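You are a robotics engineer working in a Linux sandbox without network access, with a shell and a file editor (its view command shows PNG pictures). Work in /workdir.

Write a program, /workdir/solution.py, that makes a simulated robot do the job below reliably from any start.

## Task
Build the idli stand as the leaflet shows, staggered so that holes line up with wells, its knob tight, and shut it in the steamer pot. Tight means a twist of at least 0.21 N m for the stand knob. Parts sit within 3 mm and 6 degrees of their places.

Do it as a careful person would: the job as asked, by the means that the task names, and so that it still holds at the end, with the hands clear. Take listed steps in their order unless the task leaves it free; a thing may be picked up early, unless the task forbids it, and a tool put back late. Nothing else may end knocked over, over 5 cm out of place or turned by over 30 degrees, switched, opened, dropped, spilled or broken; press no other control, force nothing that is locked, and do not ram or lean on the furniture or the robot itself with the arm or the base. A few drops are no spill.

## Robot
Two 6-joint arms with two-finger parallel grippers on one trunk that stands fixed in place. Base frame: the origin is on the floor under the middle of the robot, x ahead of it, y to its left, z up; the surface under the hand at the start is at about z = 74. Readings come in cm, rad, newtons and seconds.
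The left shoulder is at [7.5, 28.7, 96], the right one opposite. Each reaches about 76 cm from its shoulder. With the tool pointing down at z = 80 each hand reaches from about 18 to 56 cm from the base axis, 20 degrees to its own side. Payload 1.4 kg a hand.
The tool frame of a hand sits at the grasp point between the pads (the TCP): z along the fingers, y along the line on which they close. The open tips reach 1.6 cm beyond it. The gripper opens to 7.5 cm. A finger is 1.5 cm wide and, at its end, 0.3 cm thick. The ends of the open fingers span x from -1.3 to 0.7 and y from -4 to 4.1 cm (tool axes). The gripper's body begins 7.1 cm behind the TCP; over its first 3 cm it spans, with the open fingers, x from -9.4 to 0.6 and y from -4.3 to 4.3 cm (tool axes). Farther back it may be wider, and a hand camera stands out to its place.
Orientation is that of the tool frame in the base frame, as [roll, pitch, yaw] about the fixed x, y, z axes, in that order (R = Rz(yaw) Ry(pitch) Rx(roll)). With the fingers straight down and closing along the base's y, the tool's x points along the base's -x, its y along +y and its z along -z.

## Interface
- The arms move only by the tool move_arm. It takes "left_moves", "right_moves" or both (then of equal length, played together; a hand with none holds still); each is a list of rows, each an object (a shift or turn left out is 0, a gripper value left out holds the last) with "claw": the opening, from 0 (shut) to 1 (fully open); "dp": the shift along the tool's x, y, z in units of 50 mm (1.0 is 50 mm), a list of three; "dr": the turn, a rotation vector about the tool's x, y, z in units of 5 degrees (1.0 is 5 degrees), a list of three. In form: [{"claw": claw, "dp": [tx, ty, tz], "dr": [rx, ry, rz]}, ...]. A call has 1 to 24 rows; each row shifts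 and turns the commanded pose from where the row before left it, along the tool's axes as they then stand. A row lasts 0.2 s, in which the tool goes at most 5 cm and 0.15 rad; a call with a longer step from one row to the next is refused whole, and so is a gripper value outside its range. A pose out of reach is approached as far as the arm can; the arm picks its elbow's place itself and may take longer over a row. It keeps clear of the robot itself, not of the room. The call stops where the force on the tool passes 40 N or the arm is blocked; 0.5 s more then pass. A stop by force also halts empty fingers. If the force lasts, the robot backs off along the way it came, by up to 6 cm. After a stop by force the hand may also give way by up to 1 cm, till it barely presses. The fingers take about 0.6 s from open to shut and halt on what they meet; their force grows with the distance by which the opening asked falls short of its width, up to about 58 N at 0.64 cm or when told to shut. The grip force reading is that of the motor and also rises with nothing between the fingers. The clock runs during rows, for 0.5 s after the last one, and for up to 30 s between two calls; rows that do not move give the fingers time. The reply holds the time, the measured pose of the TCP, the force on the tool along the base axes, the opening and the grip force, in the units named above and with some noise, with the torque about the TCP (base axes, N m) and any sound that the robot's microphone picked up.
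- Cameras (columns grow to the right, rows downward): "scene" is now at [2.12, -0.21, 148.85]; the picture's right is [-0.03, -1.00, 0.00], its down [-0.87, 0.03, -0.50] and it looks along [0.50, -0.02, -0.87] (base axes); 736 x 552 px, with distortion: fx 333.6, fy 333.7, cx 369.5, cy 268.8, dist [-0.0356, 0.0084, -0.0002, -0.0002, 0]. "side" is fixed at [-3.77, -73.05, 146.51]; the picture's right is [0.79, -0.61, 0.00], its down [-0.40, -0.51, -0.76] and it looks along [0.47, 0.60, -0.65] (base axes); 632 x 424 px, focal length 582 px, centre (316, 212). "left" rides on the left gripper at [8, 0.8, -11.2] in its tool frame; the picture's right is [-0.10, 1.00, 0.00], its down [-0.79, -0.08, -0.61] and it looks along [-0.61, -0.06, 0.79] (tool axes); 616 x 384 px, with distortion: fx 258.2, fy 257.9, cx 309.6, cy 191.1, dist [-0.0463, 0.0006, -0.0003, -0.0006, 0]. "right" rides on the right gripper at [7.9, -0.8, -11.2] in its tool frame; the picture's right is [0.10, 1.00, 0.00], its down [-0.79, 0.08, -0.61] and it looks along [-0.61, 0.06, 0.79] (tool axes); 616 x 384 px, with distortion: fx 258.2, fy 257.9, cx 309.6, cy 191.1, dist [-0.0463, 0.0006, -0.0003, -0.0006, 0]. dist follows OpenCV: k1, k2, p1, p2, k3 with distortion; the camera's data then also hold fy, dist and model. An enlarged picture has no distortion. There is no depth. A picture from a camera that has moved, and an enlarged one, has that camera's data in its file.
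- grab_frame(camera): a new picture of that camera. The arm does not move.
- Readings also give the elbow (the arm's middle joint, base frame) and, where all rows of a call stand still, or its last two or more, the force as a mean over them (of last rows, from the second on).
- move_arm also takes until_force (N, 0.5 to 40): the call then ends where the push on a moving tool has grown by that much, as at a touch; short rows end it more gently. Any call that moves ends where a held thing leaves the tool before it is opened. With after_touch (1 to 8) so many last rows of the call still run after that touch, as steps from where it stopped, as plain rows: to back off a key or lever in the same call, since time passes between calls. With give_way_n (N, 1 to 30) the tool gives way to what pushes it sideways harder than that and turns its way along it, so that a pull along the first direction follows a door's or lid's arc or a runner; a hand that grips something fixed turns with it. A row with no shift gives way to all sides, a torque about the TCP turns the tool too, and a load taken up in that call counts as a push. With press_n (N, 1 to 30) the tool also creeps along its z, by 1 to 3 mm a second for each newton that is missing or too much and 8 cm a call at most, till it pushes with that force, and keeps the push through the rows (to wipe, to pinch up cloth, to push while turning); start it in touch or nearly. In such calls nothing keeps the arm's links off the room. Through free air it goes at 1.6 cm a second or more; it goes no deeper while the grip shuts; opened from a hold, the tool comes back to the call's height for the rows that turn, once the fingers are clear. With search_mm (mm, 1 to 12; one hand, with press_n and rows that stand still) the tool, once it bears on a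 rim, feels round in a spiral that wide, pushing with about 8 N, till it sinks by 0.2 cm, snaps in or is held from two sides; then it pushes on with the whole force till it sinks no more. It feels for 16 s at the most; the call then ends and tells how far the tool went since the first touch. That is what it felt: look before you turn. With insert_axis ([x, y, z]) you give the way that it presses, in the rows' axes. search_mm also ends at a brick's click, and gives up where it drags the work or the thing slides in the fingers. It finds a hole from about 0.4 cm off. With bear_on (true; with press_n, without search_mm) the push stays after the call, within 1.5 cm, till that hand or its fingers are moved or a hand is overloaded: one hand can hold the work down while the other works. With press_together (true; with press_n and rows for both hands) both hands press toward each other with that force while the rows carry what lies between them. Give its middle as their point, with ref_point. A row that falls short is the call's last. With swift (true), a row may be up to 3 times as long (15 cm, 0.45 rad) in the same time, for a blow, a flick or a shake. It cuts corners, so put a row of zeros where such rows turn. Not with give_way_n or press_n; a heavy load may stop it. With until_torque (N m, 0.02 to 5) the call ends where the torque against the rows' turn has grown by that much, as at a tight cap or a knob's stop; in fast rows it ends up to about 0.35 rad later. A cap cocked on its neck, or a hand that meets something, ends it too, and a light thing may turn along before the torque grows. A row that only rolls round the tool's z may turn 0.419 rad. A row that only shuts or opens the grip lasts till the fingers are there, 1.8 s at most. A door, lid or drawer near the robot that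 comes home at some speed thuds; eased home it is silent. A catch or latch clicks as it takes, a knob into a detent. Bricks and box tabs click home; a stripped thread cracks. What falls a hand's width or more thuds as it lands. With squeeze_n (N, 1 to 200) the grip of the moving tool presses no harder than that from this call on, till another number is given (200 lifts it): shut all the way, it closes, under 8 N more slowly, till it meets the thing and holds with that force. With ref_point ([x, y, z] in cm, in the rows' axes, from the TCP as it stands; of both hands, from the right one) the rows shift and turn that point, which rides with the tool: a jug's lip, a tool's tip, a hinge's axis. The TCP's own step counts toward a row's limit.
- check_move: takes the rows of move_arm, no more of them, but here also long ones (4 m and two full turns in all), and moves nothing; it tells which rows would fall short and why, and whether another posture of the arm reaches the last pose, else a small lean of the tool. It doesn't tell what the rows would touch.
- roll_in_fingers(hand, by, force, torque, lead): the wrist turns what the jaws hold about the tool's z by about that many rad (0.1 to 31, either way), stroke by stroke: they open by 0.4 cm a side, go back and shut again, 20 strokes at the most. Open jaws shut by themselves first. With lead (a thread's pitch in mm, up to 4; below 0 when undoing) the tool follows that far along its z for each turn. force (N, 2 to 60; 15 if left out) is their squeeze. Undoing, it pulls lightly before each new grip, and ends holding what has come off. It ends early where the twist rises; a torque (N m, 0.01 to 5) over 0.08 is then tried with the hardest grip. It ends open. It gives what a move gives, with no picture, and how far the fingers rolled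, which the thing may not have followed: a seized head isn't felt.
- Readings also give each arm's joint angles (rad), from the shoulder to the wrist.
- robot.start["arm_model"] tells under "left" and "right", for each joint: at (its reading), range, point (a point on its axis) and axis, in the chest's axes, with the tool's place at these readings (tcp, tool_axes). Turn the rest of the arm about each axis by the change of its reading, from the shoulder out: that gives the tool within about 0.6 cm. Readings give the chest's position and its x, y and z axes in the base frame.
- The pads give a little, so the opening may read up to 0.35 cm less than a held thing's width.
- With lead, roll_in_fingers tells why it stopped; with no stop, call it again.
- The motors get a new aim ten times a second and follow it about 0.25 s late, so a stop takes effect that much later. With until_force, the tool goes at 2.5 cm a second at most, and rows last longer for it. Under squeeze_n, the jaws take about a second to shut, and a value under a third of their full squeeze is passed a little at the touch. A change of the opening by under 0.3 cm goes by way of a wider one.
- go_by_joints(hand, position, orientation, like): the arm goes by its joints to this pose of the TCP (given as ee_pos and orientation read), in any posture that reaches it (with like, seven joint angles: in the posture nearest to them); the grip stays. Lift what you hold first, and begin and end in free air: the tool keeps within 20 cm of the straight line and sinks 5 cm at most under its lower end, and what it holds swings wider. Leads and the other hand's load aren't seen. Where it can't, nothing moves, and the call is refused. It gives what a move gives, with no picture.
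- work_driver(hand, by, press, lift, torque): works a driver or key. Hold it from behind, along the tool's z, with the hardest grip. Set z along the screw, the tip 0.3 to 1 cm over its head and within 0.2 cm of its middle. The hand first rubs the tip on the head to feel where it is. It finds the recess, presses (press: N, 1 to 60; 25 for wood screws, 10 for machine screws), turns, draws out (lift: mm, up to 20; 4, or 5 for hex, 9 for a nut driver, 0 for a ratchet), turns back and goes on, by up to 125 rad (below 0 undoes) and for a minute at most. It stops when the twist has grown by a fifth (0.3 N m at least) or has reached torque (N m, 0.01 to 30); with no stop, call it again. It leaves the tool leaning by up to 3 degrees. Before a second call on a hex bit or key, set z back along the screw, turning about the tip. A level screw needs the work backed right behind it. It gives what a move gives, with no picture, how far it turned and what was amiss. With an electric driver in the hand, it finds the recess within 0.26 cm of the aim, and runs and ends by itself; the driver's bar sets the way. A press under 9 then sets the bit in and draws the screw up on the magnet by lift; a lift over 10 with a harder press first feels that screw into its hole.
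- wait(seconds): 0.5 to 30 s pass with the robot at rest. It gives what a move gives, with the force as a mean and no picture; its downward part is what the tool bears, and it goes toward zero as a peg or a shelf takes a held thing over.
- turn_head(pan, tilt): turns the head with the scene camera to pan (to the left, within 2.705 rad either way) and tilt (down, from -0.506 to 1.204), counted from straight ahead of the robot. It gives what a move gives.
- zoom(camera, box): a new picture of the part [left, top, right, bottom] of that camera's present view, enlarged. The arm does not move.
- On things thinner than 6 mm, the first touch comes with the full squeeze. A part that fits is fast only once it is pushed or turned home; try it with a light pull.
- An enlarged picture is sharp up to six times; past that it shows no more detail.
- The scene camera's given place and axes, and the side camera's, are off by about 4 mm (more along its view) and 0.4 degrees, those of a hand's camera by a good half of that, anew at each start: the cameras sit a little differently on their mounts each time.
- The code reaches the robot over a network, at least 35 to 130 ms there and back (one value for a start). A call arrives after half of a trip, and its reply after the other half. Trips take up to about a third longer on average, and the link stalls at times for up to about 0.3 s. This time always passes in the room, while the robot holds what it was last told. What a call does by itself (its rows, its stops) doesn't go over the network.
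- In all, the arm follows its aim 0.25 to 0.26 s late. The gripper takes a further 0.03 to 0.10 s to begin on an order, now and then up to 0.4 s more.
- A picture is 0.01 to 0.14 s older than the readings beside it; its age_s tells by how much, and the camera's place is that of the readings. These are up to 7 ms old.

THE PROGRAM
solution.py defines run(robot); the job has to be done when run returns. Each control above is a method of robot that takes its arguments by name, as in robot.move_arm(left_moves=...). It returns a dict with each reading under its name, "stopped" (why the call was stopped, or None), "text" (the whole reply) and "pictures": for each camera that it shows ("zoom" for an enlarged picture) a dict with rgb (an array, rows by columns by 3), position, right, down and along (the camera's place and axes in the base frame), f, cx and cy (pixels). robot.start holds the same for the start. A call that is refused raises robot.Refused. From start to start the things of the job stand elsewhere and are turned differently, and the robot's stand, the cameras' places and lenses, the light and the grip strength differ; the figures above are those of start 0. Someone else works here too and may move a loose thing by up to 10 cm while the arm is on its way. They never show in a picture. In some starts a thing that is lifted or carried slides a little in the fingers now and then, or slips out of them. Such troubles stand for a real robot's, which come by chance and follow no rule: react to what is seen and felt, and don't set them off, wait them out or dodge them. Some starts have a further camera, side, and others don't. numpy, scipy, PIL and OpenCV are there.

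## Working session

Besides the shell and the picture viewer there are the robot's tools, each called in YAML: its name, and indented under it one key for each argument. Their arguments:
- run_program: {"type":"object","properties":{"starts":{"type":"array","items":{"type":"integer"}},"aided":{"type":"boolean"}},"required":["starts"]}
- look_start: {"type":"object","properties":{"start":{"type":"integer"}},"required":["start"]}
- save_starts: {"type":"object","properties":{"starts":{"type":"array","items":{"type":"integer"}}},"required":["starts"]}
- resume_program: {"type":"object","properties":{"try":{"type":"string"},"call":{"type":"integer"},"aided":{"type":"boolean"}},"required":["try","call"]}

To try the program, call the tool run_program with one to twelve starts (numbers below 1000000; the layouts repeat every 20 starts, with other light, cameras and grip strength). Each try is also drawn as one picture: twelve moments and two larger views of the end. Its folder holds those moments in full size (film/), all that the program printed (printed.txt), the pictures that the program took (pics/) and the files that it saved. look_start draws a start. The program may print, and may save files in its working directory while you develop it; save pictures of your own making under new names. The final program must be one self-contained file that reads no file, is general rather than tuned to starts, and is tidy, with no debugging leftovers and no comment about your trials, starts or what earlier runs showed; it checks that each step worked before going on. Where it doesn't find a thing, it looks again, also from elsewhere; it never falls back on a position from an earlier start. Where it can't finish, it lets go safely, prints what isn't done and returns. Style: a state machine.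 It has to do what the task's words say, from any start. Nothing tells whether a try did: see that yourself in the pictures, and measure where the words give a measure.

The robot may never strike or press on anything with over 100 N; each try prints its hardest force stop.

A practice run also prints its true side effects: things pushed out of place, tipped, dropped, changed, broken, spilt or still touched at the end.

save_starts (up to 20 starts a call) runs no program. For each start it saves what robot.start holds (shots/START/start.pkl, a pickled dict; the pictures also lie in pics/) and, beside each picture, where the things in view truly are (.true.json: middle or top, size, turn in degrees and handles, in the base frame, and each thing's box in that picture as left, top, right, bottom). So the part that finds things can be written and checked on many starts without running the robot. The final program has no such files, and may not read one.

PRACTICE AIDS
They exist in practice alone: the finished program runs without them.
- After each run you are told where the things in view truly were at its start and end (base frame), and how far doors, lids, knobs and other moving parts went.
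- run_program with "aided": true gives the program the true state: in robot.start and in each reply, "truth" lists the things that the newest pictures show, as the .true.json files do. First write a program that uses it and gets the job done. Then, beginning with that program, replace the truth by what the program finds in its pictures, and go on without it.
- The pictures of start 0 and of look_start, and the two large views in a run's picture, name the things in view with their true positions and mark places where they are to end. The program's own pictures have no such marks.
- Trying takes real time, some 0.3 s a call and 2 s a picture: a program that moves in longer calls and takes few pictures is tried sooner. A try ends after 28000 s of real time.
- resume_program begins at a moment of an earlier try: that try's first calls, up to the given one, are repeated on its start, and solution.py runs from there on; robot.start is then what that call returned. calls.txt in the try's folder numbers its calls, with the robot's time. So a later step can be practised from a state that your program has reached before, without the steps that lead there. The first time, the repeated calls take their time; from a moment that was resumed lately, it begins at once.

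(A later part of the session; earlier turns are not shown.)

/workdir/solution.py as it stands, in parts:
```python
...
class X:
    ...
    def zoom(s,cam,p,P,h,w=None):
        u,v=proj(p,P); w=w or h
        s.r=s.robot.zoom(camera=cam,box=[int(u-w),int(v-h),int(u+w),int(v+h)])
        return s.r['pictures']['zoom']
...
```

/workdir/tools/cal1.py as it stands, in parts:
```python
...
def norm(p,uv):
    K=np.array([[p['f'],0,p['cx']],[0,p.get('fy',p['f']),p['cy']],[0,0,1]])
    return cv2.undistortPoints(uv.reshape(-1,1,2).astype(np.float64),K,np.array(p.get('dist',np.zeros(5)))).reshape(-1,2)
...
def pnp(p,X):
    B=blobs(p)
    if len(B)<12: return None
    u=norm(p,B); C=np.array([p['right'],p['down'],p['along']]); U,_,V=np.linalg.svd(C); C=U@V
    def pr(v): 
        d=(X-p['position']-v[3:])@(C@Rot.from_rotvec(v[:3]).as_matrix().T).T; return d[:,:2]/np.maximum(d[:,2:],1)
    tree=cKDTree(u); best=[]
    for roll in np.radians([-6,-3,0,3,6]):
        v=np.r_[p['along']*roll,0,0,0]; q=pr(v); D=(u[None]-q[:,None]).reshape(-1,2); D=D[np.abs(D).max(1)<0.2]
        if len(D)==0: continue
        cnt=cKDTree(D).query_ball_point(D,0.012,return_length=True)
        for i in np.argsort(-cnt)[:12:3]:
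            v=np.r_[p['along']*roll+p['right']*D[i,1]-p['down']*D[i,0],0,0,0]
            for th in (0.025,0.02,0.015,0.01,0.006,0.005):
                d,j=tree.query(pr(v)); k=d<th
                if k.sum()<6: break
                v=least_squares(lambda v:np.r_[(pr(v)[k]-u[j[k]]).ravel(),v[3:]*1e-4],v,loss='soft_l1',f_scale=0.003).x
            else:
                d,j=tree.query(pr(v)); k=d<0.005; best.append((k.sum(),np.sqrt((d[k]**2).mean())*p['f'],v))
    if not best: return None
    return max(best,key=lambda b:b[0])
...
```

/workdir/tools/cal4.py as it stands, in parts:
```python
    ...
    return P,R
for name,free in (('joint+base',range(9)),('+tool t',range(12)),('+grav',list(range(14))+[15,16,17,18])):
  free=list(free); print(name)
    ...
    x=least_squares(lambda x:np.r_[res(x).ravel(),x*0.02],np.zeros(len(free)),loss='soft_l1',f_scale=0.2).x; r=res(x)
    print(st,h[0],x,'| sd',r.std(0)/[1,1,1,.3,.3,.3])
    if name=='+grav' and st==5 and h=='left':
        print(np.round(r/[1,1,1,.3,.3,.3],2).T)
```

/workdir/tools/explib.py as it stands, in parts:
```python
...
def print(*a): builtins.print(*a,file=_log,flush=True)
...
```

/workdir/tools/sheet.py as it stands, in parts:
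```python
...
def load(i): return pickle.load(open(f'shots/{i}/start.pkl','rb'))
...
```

```bash
cd /workdir; sed -i 's/^HP=.*/HP=[(4.0,0),(5.2,-8),(5.2,8),(6.4,-14),(6.4,0),(6.4,14)]/' tools/cal1.py; python3 tools/cal3.py | grep -v '^[0-9] 18' | grep cam; python3 - <<'E'
s=open('tools/cal4.py').read()
s=s.replace("r.std(0)/","1.48*np.median(np.abs(r),0)/").replace("st==5 and h=='left'","st==1 and h=='right'").replace("(('joint+base',range(9)),","(").replace("loss='soft_l1'","loss='cauchy'").replace("x*0.02","x*0.04")
s=s.replace("print(np.round(r/[1,1,1,.3,.3,.3],2).T)","print(np.round(r/[1,1,1,.3,.3,.3],1).T); print(np.array([e['q'] for e in L]).round(1).T)")
open('tools/cal4.py','w').write(s)
E
python3 tools/cal4.py
```

```text
  cam rot [ 0.25 -0.44  0.32] centres vs truth [[0.0, -0.03, 0.0], [-0.01, -0.04, -0.0], [0.02, 0.1, -0.01], [-0.01, -0.03, 0.01]]
  cam rot [ 0.11 -0.32 -0.22] centres vs truth [[-0.05, 0.04, 0.0], [0.0, -0.04, -0.01], [0.05, -0.01, -0.0], [-0.0, 0.01, 0.0]]
  cam rot [ 0.63 -0.24 -0.28] centres vs truth [[0.02, -0.03, 0.0], [-0.0, -0.01, -0.0], [0.04, 0.04, -0.01], [-0.06, 0.0, 0.01]]
+tool t
5 l [-0.08 -0.18 -0.48 -3.36 -0.34 -3.41 -1.65  0.16 -0.39  0.14 -0.01 -0.22] | sd [0.04 0.05 0.1  0.61 0.2  0.16]
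5 r [ 0.44 -0.13 -0.13 -0.71  1.75 -2.62 -0.46  0.35 -0.38 -0.59 -0.17  0.11] | sd [0.03 0.1  0.13 0.16 0.13 0.12]
1 l [-0.04 -0.33 -0.49  0.51 -0.65 -0.68 -0.1  -0.1  -0.73 -0.03 -0.16 -0.44] | sd [0.07 0.1  0.1  0.29 0.13 0.12]
1 r [-0.27  0.68 -0.3  -2.94  0.64  0.6  -1.85  0.12  0.29 -0.15 -0.33  0.02] | sd [0.06 0.1  0.14 0.1  0.23 0.07]
9 l [-0.68  0.13 -0.94  1.55 -3.44  2.59  0.18 -0.7  -0.65  0.3  -0.09 -0.17] | sd [0.05 0.07 0.06 0.62 0.15 0.18]
9 r [ 0.06  0.4  -0.56  0.72  0.46 -3.38 -0.31  0.19 -0.28 -0.17 -0.23  0.2 ] | sd [0.05 0.1  0.18 0.08 0.11 0.12]
+grav
5 l [-0.14 -0.07  0.87 -3.51 -0.19 -3.48 -1.63  0.25 -0.21  0.16 -0.04 -0.19 -0.07 -0.53  0.04 -1.19  0.85  0.06] | sd [0.03 0.05 0.06 0.15 0.09 0.15]
5 r [ 0.51 -0.54 -1.37 -0.48  1.65 -2.59 -0.35  0.31 -0.28 -0.63 -0.14  0.21  0.2  -0.32  0.24  1.05  0.29 -0.38] | sd [0.02 0.07 0.11 0.06 0.08 0.16]
1 l [-0.24 -0.75 -1.14 -0.01 -0.73 -0.87 -0.06  0.02 -0.47 -0.   -0.19 -0.42 -0.11 -0.12  0.35  1.13  0.22  0.48] | sd [0.03 0.07 0.08 0.14 0.08 0.14]
1 r [-0.02  0.18 -0.68 -2.96  0.38  0.83 -1.57 -0.03  0.13 -0.16 -0.28 -0.06  0.47  0.11  0.23  0.38  0.25  0.38] | sd [0.03 0.09 0.17 0.08 0.11 0.09]
[[ 0.  -0.  -0.   0.   0.  -0.  -0.   0.  -0.  -0.   0.  -0.  -0.   0.   0.   0.   0.  -0.  -0.  -0.   0.   0.1  0.1  0.   0.   0.  -0.  -0.  -0.   0. ]
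 [ 0.1  0.1 -0.1 -0.1  0.1 -0.   0.1  0.  -0.   0.1 -0.   0.   0.   0.1  0.1  0.1 -0.  -0.  -0.2 -0.1  0.1 -0.  -0.1 -0.   0.  -0.1 -0.1 -0.1 -0.  -0. ]
 [-0.   0.   0.  -0.1  0.  -0.2 -0.   0.1 -0.2  0.  -0.1 -0.2 -0.1  0.1  0.2 -0.1  0.1  0.3  0.2 -0.   0.3  0.1  0.   0.1 -0.3 -0.  -0.1  0.1 -0.1  0.1]
 [ 0.   0.  -0.  -0.1 -0.1 -0.   0.  -0.   0.1 -0.   0.1  0.1  0.1  0.   0.1  0.2  0.1  0.1  0.2 -0.1  0.1  0.1  0.  -0.  -0.  -0.  -0.  -0.   0.1  0.1]
 [-0.  -0.   0.1 -0.  -0.   0.1  0.1  0.1 -0.   0.1 -0.1 -0.1 -0.   0.  -0.1 -0.1 -0.1 -0.   0.1  0.2 -0.1 -0.1 -0.1  0.   0.1  0.1 -0.   0.1 -0.1 -0.2]
 [ 0.3  0.2 -0.1  0.1  0.2 -0.1  0.  -0.1 -0.1  0.1 -0.1 -0.1 -0.  -0.1 -0.1 -0.   0.   0.1 -0.1 -0.1  0.  -0.   0.  -0.  -0.1  0.2 -0.   0.2 -0.  -0.1]]
[[ 0.7  1.   0.9  0.6  0.9  0.7  0.7  1.   0.4  1.   0.7  0.4  0.8  1.   1.2  0.6  1.1  1.2  1.1  0.7  1.2  1.1  0.8  1.   0.4  0.9  0.7  1.   0.8  1.1]
 [-0.2  0.6  0.6  0.1  0.1  0.6 -0.3  0.3  0.1  0.6  0.4  0.2  0.5  0.   0.4  0.1  0.   0.6  0.5  0.   0.4  0.4  0.   0.1  0.5  0.4  0.1  0.1  0.7  0.2]
 [ 2.1  1.   1.1  1.6  1.8  1.2  2.2  1.5  1.7  1.1  1.3  1.8  1.1  1.9  1.5  1.8  1.7  1.   1.1  1.8  1.3  1.3  1.8  1.5  1.2  1.1  1.5  1.5  1.   1.6]
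 [ 1.   1.3  1.2  1.4  1.   1.   0.7  1.   1.1  1.2  0.9  1.   1.   0.7  0.9  0.9  1.   1.3  1.4  0.9  1.2  1.2  1.1  1.1  0.9  1.5  1.2  1.3  1.2  0.9]
 [-0.3  0.   0.1 -0.2 -0.1 -0.2 -0.3  0.1 -0.7  0.1 -0.4 -0.7 -0.1  0.1  0.3 -0.5 -0.   0.5  0.4  0.   0.4  0.  -0.1  0.  -0.5  0.1 -0.2  0.1 -0.2 -0. ]
 [-0.7  0.1  0.3 -1.1 -0.2 -0.4 -0.4  0.3 -1.2  0.3 -0.6 -1.3 -0.1  0.1  0.5 -1.  -0.1  1.1  1.1  0.1  1.   0.1 -0.6  0.  -0.7  0.3 -0.5  0.4 -0.6 -0.1]]
9 l [-0.86  0.13  0.76  1.08 -3.44  2.42  0.17 -0.58 -0.41  0.29 -0.11 -0.16 -0.19 -0.36  0.08 -1.25  0.99  0.23] | sd [0.02 0.06 0.05 0.13 0.14 0.19]
9 r [ 0.17 -0.18 -2.61  0.92  0.29 -3.26 -0.16  0.08 -0.39 -0.21 -0.19  0.23  0.23  0.15  0.29  1.74 -0.05  0.02] | sd [0.03 0.08 0.14 0.1  0.11 0.1 ]
```

```bash
mkdir -p /workdir/src; cd /workdir
cat > src/a_core.py <<'E'
"""Builds an idli stand as its leaflet shows and shuts it in the steamer pot.

Lengths are in cm and angles in rad. The world frame is the robot's base frame as the head
camera sees it, levelled on the plates that lie on the tray.
"""
import itertools

import cv2
import numpy as np
from scipy.optimize import least_squares
from scipy.spatial import cKDTree
from scipy.spatial.transform import Rotation

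UP = np.array([0.0, 0.0, 1.0])
DEG = np.pi / 180
TABLE = 74.0
TRAY_FLOOR = 0.4


class Trouble(Exception):
    """A step did not work; the state machine looks again and may try it anew."""


# ---------------------------------------------------------------- geometry

def rot_x(a):
    c, s = np.cos(a), np.sin(a)
    return np.array([[1.0, 0, 0], [0, c, -s], [0, s, c]])


def rot_y(a):
    c, s = np.cos(a), np.sin(a)
    return np.array([[c, 0, s], [0, 1.0, 0], [-s, 0, c]])


def rot_z(a):
    c, s = np.cos(a), np.sin(a)
    return np.array([[c, -s, 0], [s, c, 0], [0, 0, 1.0]])


def from_rotvec(v):
    return cv2.Rodrigues(np.asarray(v, float))[0]


def to_rotvec(m):
    return Rotation.from_matrix(m).as_rotvec()


def wrap(a, period=2 * np.pi):
    return (a + period / 2) % period - period / 2


def flat(v):
    """Length of the level part of a vector."""
    v = np.asarray(v)
    return np.hypot(v[..., 0], v[..., 1])


def bearing(v):
    return np.arctan2(v[1], v[0])


def heading(a):
    return np.array([np.cos(a), np.sin(a), 0.0])


class Pose:
    """A rigid frame: its origin p and its axes, the columns of R."""

    def __init__(self, p, R=None):
        self.p = np.array(p, float)
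        self.R = np.eye(3) if R is None else np.array(R, float)

    def __matmul__(self, other):
        return Pose(self.p + self.R @ other.p, self.R @ other.R)

    def inverse(self):
        return Pose(-self.R.T @ self.p, self.R.T)

    def apply(self, points):
        return np.asarray(points, float) @ self.R.T + self.p

    def local(self, points):
        return (np.asarray(points, float) - self.p) @ self.R

    def shifted(self, by):
        return Pose(self.p + by, self.R)

    def nudged(self, twist):
        """Shifted by twist[:3] and turned about its origin by twist[3:], along the world's axes."""
        return Pose(self.p + twist[:3], from_rotvec(twist[3:]) @ self.R)

    def twist_from(self, other):
        return np.r_[self.p - other.p, to_rotvec(self.R @ other.R.T)]

    @property
    def yaw(self):
        return np.arctan2(self.R[1, 0] - self.R[0, 1], self.R[0, 0] + self.R[1, 1])

    @property
    def lean(self):
        return np.arccos(np.clip(self.R[2, 2], -1, 1))


def hand_axes(azimuth, tilt):
    """Tool axes with the fingers closing level and leaning from straight down toward an azimuth."""
    return rot_z(azimuth) @ rot_y(np.pi - tilt)


# ---------------------------------------------------------------- kinematics

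UPPER_ARM = 26.4
FOREARM = np.array([-6.0, 0.0, 24.5])
WRIST_LINK = 7.4
WRIST_TO_TCP = np.array([4.41, 0.0, 16.63])
JOINT_LOW = np.array([-2.58, -1.535, 0.45, -1.535, -1.535, -2.059])
JOINT_HIGH = np.array([2.58, 2.059, 3.054, 1.535, 1.535, 2.059])


def arm_frames(base, q):
    """Frames of the shoulder, the elbow, the two wrist joints and the TCP."""
    shoulder = Pose(base + 2.0 * heading(q[0]), rot_z(q[0]) @ rot_y(q[1]))
    elbow = Pose(shoulder.p + UPPER_ARM * shoulder.R[:, 2], shoulder.R @ rot_y(q[2]))
    pitch = Pose(elbow.apply(FOREARM), elbow.R @ rot_y(q[3]))
    wrist = Pose(pitch.p + WRIST_LINK * pitch.R[:, 2], pitch.R @ rot_x(q[4]) @ rot_z(q[5]))
    return shoulder, elbow, pitch, wrist, Pose(wrist.apply(WRIST_TO_TCP), wrist.R)


def arm_joints(base, tcp):
    """Joint angles for a pose of the TCP; out of reach the arm comes out stretched."""
    wrist = tcp.apply(-WRIST_TO_TCP) - base
    swing = bearing(wrist)
    m = rot_z(-swing) @ tcp.R
    pitch = np.arctan2(m[0, 2], m[2, 2]) % (2 * np.pi)
    out = flat(wrist) - 2.0 - WRIST_LINK * np.sin(pitch)
    up = wrist[2] - WRIST_LINK * np.cos(pitch)
    fore = np.hypot(FOREARM[0], FOREARM[2])
    cos_bend = (out ** 2 + up ** 2 - UPPER_ARM ** 2 - fore ** 2) / (2 * UPPER_ARM * fore)
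    bend = np.arccos(np.clip(cos_bend, -1, 1))
    lift = np.arctan2(out, up) - np.arctan2(fore * np.sin(bend), UPPER_ARM + fore * np.cos(bend))
    elbow = bend - np.arctan2(FOREARM[0], FOREARM[2])
    return np.array([swing, lift, elbow, pitch - lift - elbow,
                     -np.arcsin(np.clip(m[1, 2], -1, 1)), np.arctan2(m[1, 0], m[1, 1])])


E
cat > src/b_vision.py <<'E'
# ---------------------------------------------------------------- pictures

def picture_pose(picture):
    axes = np.column_stack([picture["right"], picture["down"], picture["along"]])
    return Pose(picture["position"], Rotation.from_matrix(axes).as_matrix())


class View:
    """A picture with its camera's pose in the world."""

    def __init__(self, picture, pose):
        self.pose = pose
        self.rgb = np.asarray(picture["rgb"], np.float32)
        self.size = np.array(self.rgb.shape[1::-1])
        self.focal = np.array([picture["f"], picture.get("fy", picture["f"])], float)
        self.centre = np.array([picture["cx"], picture["cy"]], float)
        self.dist = np.array(picture.get("dist", np.zeros(5)), float)

    def project(self, points):
        local = self.pose.local(points)
        xy = local[..., :2] / np.maximum(local[..., 2:], 0.1)
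        r2 = np.minimum((xy ** 2).sum(-1, keepdims=True), 3.0)
        return xy * (1 + self.dist[0] * r2 + self.dist[1] * r2 ** 2) * self.focal + self.centre

    def rays(self, pixels):
        bent = xy = (np.asarray(pixels, float) - self.centre) / self.focal
        for _ in range(5):
            r2 = (xy ** 2).sum(-1, keepdims=True)
            xy = bent / (1 + self.dist[0] * r2 + self.dist[1] * r2 ** 2)
        return np.concatenate([xy, np.ones_like(xy[..., :1])], -1) @ self.pose.R.T

    def at_height(self, pixels, z):
        rays = self.rays(pixels)
        return self.pose.p + rays * (z - self.pose.p[2]) / rays[..., 2:]

    def inside(self, pixels, margin=2):
        return ((pixels >= margin) & (pixels < self.size - margin)).all(-1)

    def scale(self, point):
        """Pixels to the cm at a point."""
        return self.focal[0] / max(self.pose.local(point)[2], 1.0)

    def sample(self, pixels, image=None):
        pixels = np.asarray(pixels, np.float32)
        return cv2.remap(self.rgb if image is None else image, pixels[..., 0], pixels[..., 1],
                         cv2.INTER_LINEAR, borderMode=cv2.BORDER_REPLICATE)

    def dark_spots(self, width):
        """Middles of the small dark spots on bright ground, up to a width in pixels."""
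        grey = self.rgb.mean(2)
        kernel = cv2.getStructuringElement(cv2.MORPH_ELLIPSE, (int(width) | 1,) * 2)
        ground = cv2.morphologyEx(grey, cv2.MORPH_CLOSE, kernel)
        depth = ground - grey
        mask = (depth > 0.25 * ground) & (ground > 70)
        count, labels, stats, _ = cv2.connectedComponentsWithStats(mask.astype(np.uint8))
        rows, cols = np.nonzero(mask)
        label, weight = labels[rows, cols], depth[rows, cols]
        total = np.bincount(label, weight, count) + 1e-9
        middles = np.column_stack([np.bincount(label, weight * cols, count) / total,
                                   np.bincount(label, weight * rows, count) / total])
        w, h, area = stats[:, 2], stats[:, 3], stats[:, 4]
        return middles[(area >= 4) & (np.maximum(w, h) < width) & (area > 0.45 * w * h)]


def fit_spots(view, pose, points, sigma, reach):
    """Moves a frame till its points fall on the picture's dark spots.

    sigma holds the prior's six deviations, reach how many pixels the guess may be off.
    Returns the frame and the mask of the points that were matched.
    """
    scale = view.scale(pose.apply(points.mean(0)))
    spots = view.dark_spots(max(9, 1.0 * scale))
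    best = pose, np.zeros(len(points), bool)
    if len(spots) < 6:
        return best
    tree = cKDTree(spots)
    tight = max(1.2, 0.06 * scale)

    def pixels(twist):
        return view.project(pose.nudged(twist).apply(points))

    shifts = (spots[None] - pixels(np.zeros(6))[:, None]).reshape(-1, 2)
    shifts = shifts[np.hypot(*shifts.T) < reach]
    if not len(shifts):
        return best
    votes = cKDTree(shifts).query_ball_point(shifts, 0.35 * scale, return_length=True)
    for _ in range(4):
        shift = shifts[np.argmax(votes)]
        votes = np.where(np.hypot(*(shifts - shift).T) < 0.5 * scale, 0, votes)
        twist = np.zeros(6)
        for gate in (0.55 * scale, 0.45 * scale, 0.3 * scale, 0.15 * scale, tight):
            gap, nearest = tree.query(pixels(twist) + shift)
            used, shift = gap < gate, 0
            if used.sum() < 5:
                break
            target = spots[nearest[used]]
            twist = least_squares(
                lambda t: np.r_[(pixels(t)[used] - target).ravel() / (0.25 * gate), t / sigma],
                twist, loss="soft_l1", x_scale=sigma).x
        else:
            used = tree.query(pixels(twist))[0] < tight
            if used.sum() > best[1].sum():
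                best = pose.nudged(twist), used
    return best


E
cat > src/d_arm.py <<'E'
# ---------------------------------------------------------------- the arms

FULL_OPENING = 7.5
TIP = np.array([0.7, 0.0, 1.6])  # between the fingers' foremost corners, in the TCP's frame

# Joint offsets, base shift, camera shift, camera turn and the give of four joints under gravity.
ERROR_MEAN = np.r_[np.zeros(15), np.array([0.2, 0.3, 0.5, 0.1]) * DEG]
ERROR_SIGMA = np.r_[np.array([0.7, 1, 1, 4, 3, 4]) * DEG, 1.5, 1, 1, [0.3] * 3,
                    [0.3 * DEG] * 3, np.array([0.2, 0.5, 0.4, 0.3]) * DEG]


class Arm:
    """One arm with its gripper and camera. Poses given to it are those of the fingers' tip."""

    def __init__(self, robot, side):
        self.robot, self.side = robot, side
        start = robot.start
        axis = start["arm_model"][side]["point"][0]
        self.base = np.array([axis[0], axis[1], 0.0]) + start["chest position"]
        self.error = ERROR_MEAN.copy()
        self.tip = TIP.copy()
        self.take_readings(start)
        self.aim = self.reading
        self.mount = self.reading.inverse() @ picture_pose(start["pictures"][side])
        self.lens = View(start["pictures"][side], Pose(np.zeros(3)))

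    def take_readings(self, reply):
        turn = Rotation.from_euler("xyz", reply[self.side + "_orientation"])
        self.reading = Pose(reply[self.side + "_ee_pos"], turn.as_matrix())
        self.opening = reply[self.side + "_gripper_width"]
        self.force = np.array(reply[self.side + "_force"])
        self.torque = np.array(reply[self.side + "_wrist_torque"])
        self.stopped = reply["stopped"]

    # From the motors' readings to true poses and back.

    @staticmethod
    def joint_errors(q, error):
        fore = q[1] + q[2]
        hand = np.sin(fore + q[3]) * np.cos(q[4])
        elbow = 0.98 * np.sin(fore) - 0.24 * np.cos(fore) + 0.3 * hand
        loads = np.array([1.3 * np.sin(q[1]) + elbow, elbow, hand, np.sin(q[4])])
        return error[:6] + np.r_[0, loads * error[15:], 0]

    def true_tcp(self, reading, error):
        q = arm_joints(self.base, reading)
        return arm_frames(self.base + error[6:9], q + self.joint_errors(q, error))[-1]

    def true_mount(self, error):
        return self.mount.nudged(error[9:15])

    def camera_pose(self, reading, error):
        return self.true_tcp(reading, error) @ self.true_mount(error)

    def joints_for(self, pose):
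        """The motors' angles that bring the tip to a pose."""
        q = arm_joints(self.base + self.error[6:9], pose @ Pose(-self.tip))
        return q - self.joint_errors(q - self.error[:6], self.error)

    def margin(self, pose):
        """How far the nearest joint stays from its end at a pose; below 0 out of reach."""
        q = self.joints_for(pose)
        return min((q - JOINT_LOW).min(), (JOINT_HIGH - q).min())

    @property
    def pose(self):
        return self.true_tcp(self.reading, self.error) @ Pose(self.tip)

    @property
    def goal(self):
        """Where the tip is told to be."""
        return self.true_tcp(self.aim, self.error) @ Pose(self.tip)

    @property
    def eye(self):
        """The camera's pose in the tip's frame."""
        return Pose(-self.tip) @ self.true_mount(self.error)

    # Moving.

    def send(self, rows, **options):
        self.take_readings(self.robot.move_arm(**{self.side + "_moves": rows}, **options))

    def follow(self, poses, opening=None, **options):
        """Passes through the poses, one to a row; tells whether it came through unstopped."""
        aims = []
        for pose in poses:
            last = aims[-1] if aims else self.aim
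            twist = arm_frames(self.base, self.joints_for(pose))[-1].twist_from(last)
            count = int(max(np.linalg.norm(twist[:3]) / 4.8, np.linalg.norm(twist[3:]) / 0.145)) + 1
            aims += [last.nudged(twist * (k + 1) / count) for k in range(count)]
        for first in range(0, len(aims), 24):
            rows = []
            for aim in aims[first:first + 24]:
                step = self.aim.inverse() @ aim
                rows.append({"dp": (step.p / 5).tolist(), "dr": (to_rotvec(step.R) / (5 * DEG)).tolist()})
                self.aim = aim
            if opening is not None:
                rows[0]["claw"] = opening / FULL_OPENING
            self.send(rows, **options)
            if self.stopped:
                self.aim = self.reading
                return False
        return True

    def slide(self, to, speed=8.0, **options):
        """Goes straight to a pose, at a speed in cm a second."""
        start = self.goal
        twist = to.twist_from(start)
        length = max(np.linalg.norm(twist[:3]), 25 * np.linalg.norm(twist[3:]))
        count = int(length / (0.2 * speed)) + 1
        return self.follow([start.nudged(twist * (k + 1) / count) for k in range(count)], **options)

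    def rest(self, rows=2):
        self.send([{}] * rows)

    def settle(self, pose, within=0.05, tries=4):
        """Leads the command by what the soft joints fall short, till the tip is at a pose."""
        for _ in range(tries):
            miss = pose.twist_from(self.pose)
            if np.linalg.norm(miss[:3]) < within:
                break
            self.follow([self.goal.nudged(np.clip(0.8 * miss, -0.5, 0.5))] * 2)

    def grip(self, opening, **options):
        self.send([{"claw": opening / FULL_OPENING}, {}, {}], **options)

    # Looking.

    def look(self, point=None, radius=None):
        """The camera's whole view, or an enlarged one of a ball about a point."""
        self.lens.pose = self.camera_pose(self.reading, self.error)
        picture = take_picture(self.robot, self.side, self.lens, point, radius)
        self.reading = picture_pose(picture) @ self.mount.inverse()
        return View(picture, self.camera_pose(self.reading, self.error))

    def calibrate(self, sightings):
        """Fits the arm's errors to pairs of a reading and the camera's true pose."""
        noise = np.r_[[0.1] * 3, [0.15 * DEG] * 3]

        def misfit(error):
            misses = [self.camera_pose(reading, error).twist_from(seen) / noise for reading, seen in sightings]
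            return np.r_[np.concatenate(misses), (error - ERROR_MEAN) / ERROR_SIGMA]

        fit = least_squares(misfit, self.error, x_scale=ERROR_SIGMA, loss="soft_l1", f_scale=2.0)
        self.error = fit.x
        return np.abs(fit.fun[:6 * len(sightings)]).reshape(-1, 6).max(1)


def take_picture(robot, camera, lens, point=None, radius=None):
    if point is None:
        return robot.grab_frame(camera=camera)["pictures"][camera]
    half = np.clip(radius * lens.scale(point), lens.size[1] / 12, lens.size[1] / 2) * lens.size / lens.size[1]
    middle = np.clip(lens.project(point), half, lens.size - half)
    box = np.r_[middle - half, middle + half]
    return robot.zoom(camera=camera, box=[int(round(v)) for v in box])["pictures"]["zoom"]


class Head:
    """The scene camera; level is the correction that its given pose needs."""

    def __init__(self, robot):
        self.robot = robot
        self.level = Pose(np.zeros(3))
        self.lens = View(robot.start["pictures"]["scene"], picture_pose(robot.start["pictures"]["scene"]))

    def look(self, point=None, radius=None):
        picture = take_picture(self.robot, "scene", self.lens, point, radius)
        view = View(picture, self.level @ picture_pose(picture))
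        if point is None:
            self.lens = view
        return view

    def correct(self, by):
        self.level = by @ self.level
        self.lens.pose = by @ self.lens.pose


E
cat > tools/dev.py <<'E'
import pickle, builtins
np.set_printoptions(precision=2,suppress=True,linewidth=200)
_log=open('log.txt','w')
def log(*a): builtins.print(*a,file=_log,flush=True)
HOLES=np.array([r*heading((a+k)*DEG) for k in (0,120,240) for r,a in [(4.0,0),(5.2,-8),(5.2,8),(6.4,-14),(6.4,0),(6.4,14)]])
class Spy:
    def __init__(s,robot): s.r=robot; s.start=robot.start; s.Refused=robot.Refused; s.last=robot.start; s.n=0; s.truth=robot.start.get('truth')
    def __getattr__(s,name):
        def call(**kw):
            s.n+=1; s.last=getattr(s.r,name)(**kw)
            if s.last.get('pictures') and 'truth' in s.last: s.truth=s.last['truth']
            if s.last.get('stopped') or 'sound' in s.last['text'] or 'heard' in s.last['text']: log('  !',s.n,name,s.last.get('stopped'),[l for l in s.last['text'].split('\n') if not l.startswith(('left','right','chest','head','time'))])
            return s.last
        return call
def show(a,tag=''):
    log(a.robot.n,tag,a.side,a.pose.p,'miss',a.goal.twist_from(a.pose)/[1,1,1,DEG,DEG,DEG],'F',a.force,'T',a.torque,'w',a.opening,a.stopped)
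def arc(a,p,az,tilt,**kw):
    to=Pose(p,hand_axes(az,tilt)); s=a.goal; tw=to.twist_from(s)
    m=min(a.margin(s.nudged(tw*k/10)) for k in range(1,11))
    if m<0: log('MARGIN',m,p,az,tilt)
    return a.slide(to,speed=kw.pop('speed',18),**kw)
def truth(robot,name): return [t for t in robot.truth if t['name']==name]
def park(a):
    sg=np.sign(a.base[1]); 
    if a.goal.p[1]*sg<20: arc(a,[33,24*sg,100],0,30*DEG)
    arc(a,[20,52*sg,100],sg*50*DEG,20*DEG)
def setup(robot):
    robot=Spy(robot); L,R=Arm(robot,'left'),Arm(robot,'right'); H=Head(robot)
    park(L); park(R); H.look(); T=robot.truth; P=[]
    for t in truth(robot,'idli plate'):
        v=H.look(t['centre'],9.5); p,u=fit_spots(v,Pose(t['centre'],rot_z((t['yaw']+30)*DEG)),HOLES,np.array([1,1,1,.05,.05,.05]),50); P.append((p,t))
    E=np.array([p.p for p,t in P]); X=np.array([[*t['centre'][:2],75.5] for p,t in P])
    r=Rotation.align_vectors(X-X.mean(0),E-E.mean(0))[0].as_matrix(); by=Pose(X.mean(0)-r@E.mean(0),r); H.correct(by)
    marks=np.vstack([(by@p).apply(HOLES) for p,t in P]); C=X
    for a in (L,R):
        sg=np.sign(a.base[1]); arc(a,[33,24*sg,100],0,30*DEG); cand=[]
        for x,y,daz,tilt in itertools.product(range(24,58,8),range(0,45,8) if sg>0 else range(-12,16,8),(-30,0,30),(0,20,40)):
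            p=np.array([x,y,95.]); az=bearing(C.mean(0)-p)+daz*DEG; q=Pose(p,hand_axes(az,tilt*DEG))
            if a.margin(q)<0.3 or flat(p-a.base)<26 or abs(wrap(az-bearing(p-a.base)))>1.6: continue
            d=(q@a.eye).local(C); u=d[:,:2]/d[:,2:]; vis=(d[:,2]>0)&(u[:,1]<-0.2)&(u[:,1]>-0.65)&(abs(u[:,0])<1)
            if vis.sum()>=2: cand.append((a.joints_for(q)*[2,2,1,1,2,1],p,az,tilt*DEG,C[vis].mean(0)))
        Q=np.array([c[0] for c in cand]); pick=[int(np.argmin(np.linalg.norm(Q-Q.mean(0),axis=1)))]
        while len(pick)<7: pick.append(int(np.argmax(np.linalg.norm(Q[:,None]-Q[pick],axis=2).min(1))))
        S=[]
        for i in sorted(pick,key=lambda i:Q[i,5]):
            _,p,az,tilt,c=cand[i]; arc(a,p,az,tilt); a.rest(); v=a.look(c,12)
            pivot=Pose(v.pose.p); w,u=fit_spots(v,pivot,pivot.local(marks),np.array([2,2,2,.1,.1,.1]),0.15*v.focal[0])
            if u.sum()>=18: S.append((a.reading,pivot@w.inverse()@v.pose)); m=a.calibrate(S); a.aim=a.aim
            log(a.side,'cal',u.sum(),m)
        log(a.side,a.error/np.r_[[DEG]*6,[1]*6,[DEG]*7])
        tips=a.look(a.pose.p,4.0); KEEP.append((a.side,'tips',tips,a.pose,a.opening))
        park(a)
    return robot,L,R,H,T
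KEEP=[]
def dump():
    pickle.dump([[ (dict(rgb=x.rgb.astype(np.uint8),f=x.focal[0],fy=x.focal[1],cx=x.centre[0],cy=x.centre[1],dist=x.dist,p=x.pose.p,R=x.pose.R) if isinstance(x,View) else dict(p=x.p,R=x.R) if isinstance(x,Pose) else x) for x in k] for k in KEEP],open('keep.pkl','wb'))
E
cat > tools/e4.py <<'E'
def run(robot):
    try: go(robot)
    finally: dump()
def go(robot):
    robot,L,R,H,T=setup(robot)
    get=lambda n:[np.array(t['centre']) for t in T if t['name']==n]
    S=get('idli stand')[0]; S[2]=74
    for n,r in (('idli stand',10),('stand knob',3),('steamer pot',13),('steamer lid',11),('spacer sleeve',3)): KEEP.append((n,H.look(get(n)[0],r)))
    sp=sorted(get('spacer sleeve'),key=lambda p:-p[0])[1]; pl=sorted(get('idli plate'),key=lambda p:-p[1]+p[0])[0]
    tilt=40*DEG
    def held(name):
        H.look(); return [t for t in truth(robot,name) if t['centre'][2]>85 or flat(np.array(t['centre'])-S)<2]
    # spacer
    a=R; az=bearing(sp-a.base); arc(a,[33,-24,100],0,30*DEG); arc(a,[sp[0],sp[1],86],az,tilt,opening=3.2); g=Pose([sp[0],sp[1],74.7],hand_axes(az,tilt))
    a.slide(g.shifted(3*UP)); a.rest(); show(a,'hover'); KEEP.append(('hover spacer',a.look(sp,2.2),a.pose))
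    a.slide(g,4); show(a,'at'); a.settle(g); show(a,'settled'); KEEP.append(('at spacer',a.look(sp,2.2),a.pose)); a.grip(0,squeeze_n=25); show(a,'shut'); KEEP.append(('shut spacer',a.look(sp,2.2),a.pose))
    arc(a,[sp[0],sp[1],94],az,tilt,speed=10); az=bearing(S-a.base); g=Pose([S[0],S[1],91.5],hand_axes(az,tilt)); a.slide(g.shifted(2*UP)); a.slide(g); a.settle(g); show(a,'over')
    KEEP.append(('over rod',a.look(g.p,2.2),a.pose)); KEEP.append(('over rod wide',a.look(),a.pose)); KEEP.append(('over rod scene',H.look(g.p,12),a.pose)); log(held('spacer sleeve'))
    for z in (90,88,85,82,80,79,78.5,78,77.5):
        okk=a.slide(Pose([*a.goal.p[:2],z],a.goal.R),3,until_force=12); show(a,'down')
        if not okk: break
    KEEP.append(('low',a.look(),a.pose)); H.look(); log(truth(robot,'idli stand'),held('spacer sleeve'))
    a.grip(3.2); show(a,'open'); a.slide(a.goal.shifted(-5*heading(az)+4*UP)); arc(a,[*a.goal.p[:2],98],az,tilt); park(a); log(held('spacer sleeve'),truth(robot,'idli stand')); KEEP.append(('spacer on',H.look(S+6*UP,10)))
    S[:2]=truth(robot,'idli stand')[0]['centre'][:2]
    a=L; az=bearing(pl-a.base); arc(a,[33,24,100],0,30*DEG); arc(a,[pl[0],pl[1],86],az,tilt,opening=3.4); g=Pose([pl[0],pl[1],75.8],hand_axes(az,tilt))
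    a.slide(g.shifted(4*UP)); a.rest(); show(a,'hover'); KEEP.append(('hover plate',a.look(pl,6),a.pose)); KEEP.append(('hover hub',a.look(pl,2),a.pose))
    a.slide(g,4); a.settle(g); show(a,'settled'); a.grip(0,squeeze_n=40); show(a,'shut'); KEEP.append(('shut hub',a.look(pl,2.2),a.pose))
    arc(a,[pl[0],pl[1],94],az,tilt,speed=10); show(a,'lifted'); az=bearing(S-a.base); g=Pose([S[0],S[1],92.5],hand_axes(az,tilt)); a.slide(g.shifted(1.5*UP)); a.slide(g); a.settle(g); show(a,'over')
    KEEP.append(('plate over rod',a.look(),a.pose)); KEEP.append(('plate over rod scene',H.look(g.p-4*UP,12),a.pose)); h=held('idli plate'); log(h)
    if h: g=g.shifted(np.r_[S[:2]-h[0]['centre'][:2],0]); a.settle(g); log(held('idli plate'))
    for z in (90,88,85,82,80,79.5,79,78.5,78):
        okk=a.slide(Pose([*a.goal.p[:2],z],a.goal.R),3,until_force=12); show(a,'down')
        if not okk: break
    KEEP.append(('low',a.look(),a.pose)); H.look(); log(truth(robot,'idli stand'),held('idli plate'))
    a.grip(3.4); show(a,'open'); a.slide(a.goal.shifted(-5*heading(az)+4*UP)); arc(a,[*a.goal.p[:2],98],az,tilt); park(a); log(held('idli plate'),truth(robot,'idli stand')); KEEP.append(('plate on',H.look(S+6*UP,10)))
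E
cat > tools/build.sh <<'E'
#!/bin/bash
cd /workdir; cat src/*.py "$@" > solution.py; python3 -m py_compile solution.py && rm -rf __pycache__
E
chmod +x tools/build.sh; tools/build.sh tools/dev.py tools/e4.py
cat > tools/keep.py <<'E'
import pickle,sys,cv2,numpy as np
# keep.py run out cols width [indices]
K=pickle.load(open(sys.argv[1]+'/keep.pkl','rb')); cols,w=int(sys.argv[3]),int(sys.argv[4]); ims=[]
for i in ([int(a) for a in sys.argv[5:]] or range(len(K))):
    k=K[i]; v=[x for x in k if isinstance(x,dict) and 'rgb' in x][0]; im=v['rgb'][...,::-1]; s=w/im.shape[1]
    if v['R'][2,1]>0: im=im[::-1,::-1]
    im=cv2.resize(np.ascontiguousarray(im),None,fx=s,fy=s,interpolation=cv2.INTER_AREA if s<1 else cv2.INTER_CUBIC); cv2.putText(im,f'{i} {k[0]}',(4,16),0,0.5,(0,255,255),1); ims.append(im)
rows=[]
for i in range(0,len(ims),cols):
    g=ims[i:i+cols]; h=max(a.shape[0] for a in g); R=np.zeros((h,w*cols,3),np.uint8)
    for j,a in enumerate(g): R[:a.shape[0],j*w:j*w+min(w,a.shape[1])]=a[:,:w]
    rows.append(R)
cv2.imwrite(sys.argv[2],np.vstack(rows))
E
```

```text
(no output)
```

run_program:
  starts: [4]
  aided: true

```text
start 4: the program ran to its end; ended at 153 s after 146 calls; force stops 0; side effects: none; picture: runs/006_start4/film.png
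truly, at the start (base frame, cm): idli stand middle [44.1, -4.9, 82.1], turned -89.0 degrees; spacer sleeve middle [56.1, -3.7, 75.0], turned -36.0 degrees; idli plate middle [31.0, 31.9, 75.5], turned -90.0 degrees; spacer sleeve middle [33.6, -5.7, 75.0], turned 133.0 degrees; idli plate middle [31.0, 13.8, 75.5], turned -65.0 degrees; spacer sleeve middle [27.9, -31.3, 75.0], turned -114.0 degrees; idli plate middle [49.1, 31.9, 75.5], turned -130.0 degrees; idli plate middle [49.1, 13.8, 75.5], turned -80.0 degrees; steamer pot middle [49.7, -27.0, 81.8], turned -45.0 degrees; steamer lid middle [33.2, -40.5, 77.8], turned -90.0 degrees; stand knob middle [23.4, -8.9, 75.6], turned 53.0 degrees; orange tray middle [29.7, -18.5, 74.5], turned -90.0 degrees; teal tray middle [40.1, 22.9, 74.5], turned -90.0 degrees; leaflet middle [72.4, -2.6, 87.3], turned -87.0 degrees
truly, at the end (base frame, cm): idli stand middle [45.2, -4.3, 82.1], turned -91.0 degrees; spacer sleeve middle [56.1, -3.7, 75.0], turned -36.0 degrees; idli plate middle [31.0, 31.9, 75.5], turned -90.0 degrees; spacer sleeve middle [45.2, -4.3, 76.6], turned 124.0 degrees; idli plate middle [31.0, 13.8, 75.5], turned -65.0 degrees; spacer sleeve middle [27.9, -31.3, 75.0], turned -114.0 degrees; idli plate middle [49.1, 31.9, 75.5], turned -130.0 degrees; idli plate middle [49.1, 13.8, 75.5], turned -80.0 degrees; steamer pot middle [49.7, -27.0, 81.8], turned -45.0 degrees; steamer lid middle [33.2, -40.5, 77.8], turned -90.0 degrees; stand knob middle [23.4, -8.9, 75.6], turned 53.0 degrees; orange tray middle [29.7, -18.5, 74.5], turned -90.0 degrees
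```

```bash
cd /workdir; cut -c1-260 runs/006_start4/log.txt; python3 tools/keep.py runs/006_start4 v/a.png 4 470
```

```text
left cal 40 [0.03]
left cal 61 [1.49 1.23]
left cal 36 [2.72 1.   0.84]
left cal 40 [2.9  0.8  1.28 0.63]
left cal 37 [2.77 0.92 1.15 0.62 1.05]
left cal 56 [3.28 0.64 1.27 0.61 0.98 1.56]
left cal 53 [2.88 0.86 1.38 0.61 0.84 1.5  1.47]
left [-0.03 -0.08  0.17  0.71 -0.78  1.26  0.25 -0.33 -0.05  0.49  0.09 -0.18 -0.16 -0.62 -0.01  0.06  0.11  0.35  0.2 ]
right cal 61 [0.07]
right cal 48 [0.36 0.41]
right cal 56 [0.74 0.48 0.95]
right cal 61 [1.11 0.56 0.66 1.32]
right cal 64 [1.26 1.14 0.72 1.64 1.94]
right cal 62 [1.68 1.15 0.5  1.35 1.92 1.44]
right cal 58 [1.89 1.89 0.57 1.39 1.23 1.65 2.6 ]
right [ 0.75 -0.46 -0.36 -0.81  2.98  0.12 -0.47  0.24 -0.13 -0.38  0.11  0.24  0.09 -0.01 -0.02  0.3   0.16  0.35  0.02]
67 hover right [33.63 -5.66 77.81] miss [-0.03 -0.04 -0.11 -0.21 -0.11  0.39] F [-0.7  0.1  1.2] T [-0.06  0.02 -0.04] w 3.18 None
69 at right [33.67 -5.69 74.81] miss [-0.07 -0.02 -0.11 -0.21 -0.1   0.39] F [-0.5  0.4  2.8] T [-0.07  0.07  0.  ] w 3.18 None
70 settled right [33.6  -5.68 74.68] miss [-0.06 -0.04 -0.07 -0.06 -0.07  0.28] F [-0.9 -0.7  0. ] T [ 0.01 -0.04 -0.02] w 3.18 None
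72 shut right [33.67 -5.63 74.72] miss [-0.13 -0.09 -0.12 -0.14  0.22  0.04] F [-1.  -0.7  2. ] T [0.05 0.01 0.01] w 1.48 None
80 over right [44.08 -4.99 91.34] miss [ 0.24 -0.04  0.07 -0.05 -0.25 -0.13] F [-0.6 -0.4  0.1] T [ 0.01 -0.04  0.  ] w 1.48 None
[{'name': 'spacer sleeve', 'centre': [43.9, -4.9, 91.7], 'size': [1.6, 1.6, 2.0], 'yaw': 125.0, 'tilt': 0, 'foot_top_z': [90.7, 92.7]}]
85 down right [44.19 -4.97 90.28] miss [ 0.13 -0.06 -0.28 -0.11 -0.    0.06] F [0.9 0.3 0.8] T [-0.05  0.06  0.04] w 1.48 None
86 down right [44.21 -4.94 88.26] miss [ 0.11 -0.09 -0.26 -0.11  0.    0.06] F [-1.9 -0.7  0.9] T [-0.04  0.06  0.02] w 1.48 None
87 down right [44.25 -4.89 85.17] miss [ 0.06 -0.15 -0.17 -0.05 -0.09 -0.  ] F [3.3 1.7 1.4] T [-0.07  0.08 -0.02] w 1.48 None
88 down right [44.22 -4.96 82.28] miss [ 0.09 -0.08 -0.28 -0.12  0.02  0.06] F [0.1 0.9 2.9] T [-0.11  0.12  0.  ] w 1.48 None
89 down right [44.17 -4.93 80.36] miss [ 0.14 -0.11 -0.36 -0.13  0.03  0.06] F [2.6 1.6 0.6] T [-0.03  0.04  0.02] w 1.48 None
90 down right [44.44 -4.82 79.83] miss [-0.14 -0.22 -0.83 -0.51  0.61  0.11] F [-0.3  0.2  3.5] T [-0.08  0.02 -0.02] w 1.48 None
91 down right [44.74 -4.59 79.65] miss [-0.43 -0.45 -1.15 -0.95  1.28 -0.  ] F [-0.6 -1.3  5.2] T [-0.05  0.07  0.06] w 1.48 None
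92 down right [45.08 -4.45 79.5 ] miss [-0.78 -0.59 -1.5  -1.39  1.95  0.11] F [-0.6 -0.1  4.8] T [-0.02 -0.03  0.01] w 1.48 None
93 down right [45.34 -4.27 79.36] miss [-1.04 -0.78 -1.86 -1.83  2.63  0.11] F [-1.3  0.   5.1] T [-0.02 -0.05 -0.02] w 1.48 None
[{'name': 'idli stand', 'centre': [45.2, -4.2, 82.1], 'size': [11.2, 11.2, 16.3], 'yaw': -90.0, 'tilt': 0, 'foot_top_z': [74.0, 90.3]}] [{'name': 'spacer sleeve', 'centre': [45.3, -4.2, 79.8], 'size': [1.6, 1.6, 2.0], 'yaw': 125.0, 'tilt': 3, 'foot_top_z': [78
97 open right [45.42 -4.32 79.38] miss [-1.12 -0.73 -1.88 -1.86  2.68  0.23] F [-0.8 -0.1  5.8] T [-0.04 -0.02  0.02] w 3.18 None
[{'name': 'spacer sleeve', 'centre': [45.2, -4.2, 76.6], 'size': [1.6, 1.6, 2.0], 'yaw': 125.0, 'tilt': 0, 'foot_top_z': [75.6, 77.6]}] [{'name': 'idli stand', 'centre': [45.2, -4.2, 82.1], 'size': [11.2, 11.2, 16.3], 'yaw': -90.0, 'tilt': 0, 'foot_top_z': [74
107 hover left [31.04 31.98 81.84] miss [-0.04 -0.08 -2.04 -0.23  0.3  -0.11] F [-0.4  0.2  1.6] T [0.02 0.05 0.05] w 3.42 None
114 settled left [31.02 31.98 81.83] miss [-0.12 -0.33 -8.04 -0.98  1.27 -0.47] F [ 0.1 -0.5  1.8] T [-0.01  0.02  0.  ] w 3.42 None
115 shut left [30.93 31.98 81.64] miss [-0.03 -0.33 -7.85 -0.98  0.87 -0.22] F [-0.5 -0.7  0.3] T [0.03 0.   0.03] w 0.0 None
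117 lifted left [ 30.7   31.96 101.86] miss [ 0.3  -0.06 -7.86 -0.84  0.97 -0.28] F [-2.5  0.6 -4.9] T [-0.02 -0.1  -0.12] w 0.0 None
124 over left [45.31 -4.26 98.63] miss [-0.07 -0.2  -8.14 -0.69  1.34 -0.34] F [-1.9  0.2  1.2] T [0.07 0.01 0.01] w 0.0 None
[]
128 down left [45.3  -4.23 98.14] miss [-0.06 -0.23 -8.14 -0.72  1.3  -0.46] F [ 5.1 -3.6  3.5] T [0.11 0.03 0.  ] w 0.0 None
129 down left [45.19 -4.26 95.87] miss [ 0.05 -0.2  -7.87 -0.9   1.08 -0.34] F [ 1.6 -0.9  3.1] T [0.06 0.04 0.  ] w 0.0 None
130 down left [45.3  -4.26 93.13] miss [-0.07 -0.2  -8.13 -0.61  1.37 -0.37] F [ 1.2 -1.1  2.9] T [ 0.08  0.09 -0.04] w 0.0 None
131 down left [45.54 -4.29 90.26] miss [-0.3  -0.17 -8.26 -0.36  1.53 -0.52] F [0.  0.3 1.9] T [0.03 0.04 0.04] w 0.0 None
132 down left [46.21 -4.66 89.23] miss [-0.97  0.21 -9.23  0.9   3.08 -0.54] F [ 0.3 -0.3  2.7] T [0.05 0.02 0.02] w 0.0 None
133 down left [46.29 -4.88 89.03] miss [-1.05  0.43 -9.53  1.31  3.64 -0.47] F [ 2.6 -1.   4.9] T [ 0.05  0.11 -0.08] w 0.0 None
134 down left [46.57 -4.86 88.8 ] miss [-1.33  0.4  -9.8   1.7   4.05 -0.67] F [-0.4  0.1  3.2] T [ 0.01  0.02 -0.01] w 0.0 None
135 down left [46.75 -4.98 88.64] miss [ -1.52   0.52 -10.14   2.1    4.54  -0.62] F [ 0.7 -0.1  4. ] T [-0.04  0.    0.  ] w 0.0 None
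136 down left [46.91 -5.07 88.45] miss [ -1.67   0.62 -10.46   2.46   4.99  -0.74] F [-0.3 -1.7  4.8] T [0.   0.06 0.02] w 0.0 None
[{'name': 'idli stand', 'centre': [45.2, -4.2, 82.1], 'size': [11.2, 11.2, 16.3], 'yaw': -90.0, 'tilt': 0, 'foot_top_z': [74.0, 90.3]}] []
140 open left [46.18 -4.15 86.94] miss [-0.95 -0.31 -8.94  0.02  3.   -0.87] F [-1.1  1.3  0.8] T [ 0.   -0.1   0.04] w 3.4 None
[] [{'name': 'idli stand', 'centre': [45.2, -4.3, 82.1], 'size': [11.2, 11.2, 16.3], 'yaw': -91.0, 'tilt': 0, 'foot_top_z': [74.0, 90.3]}]
```

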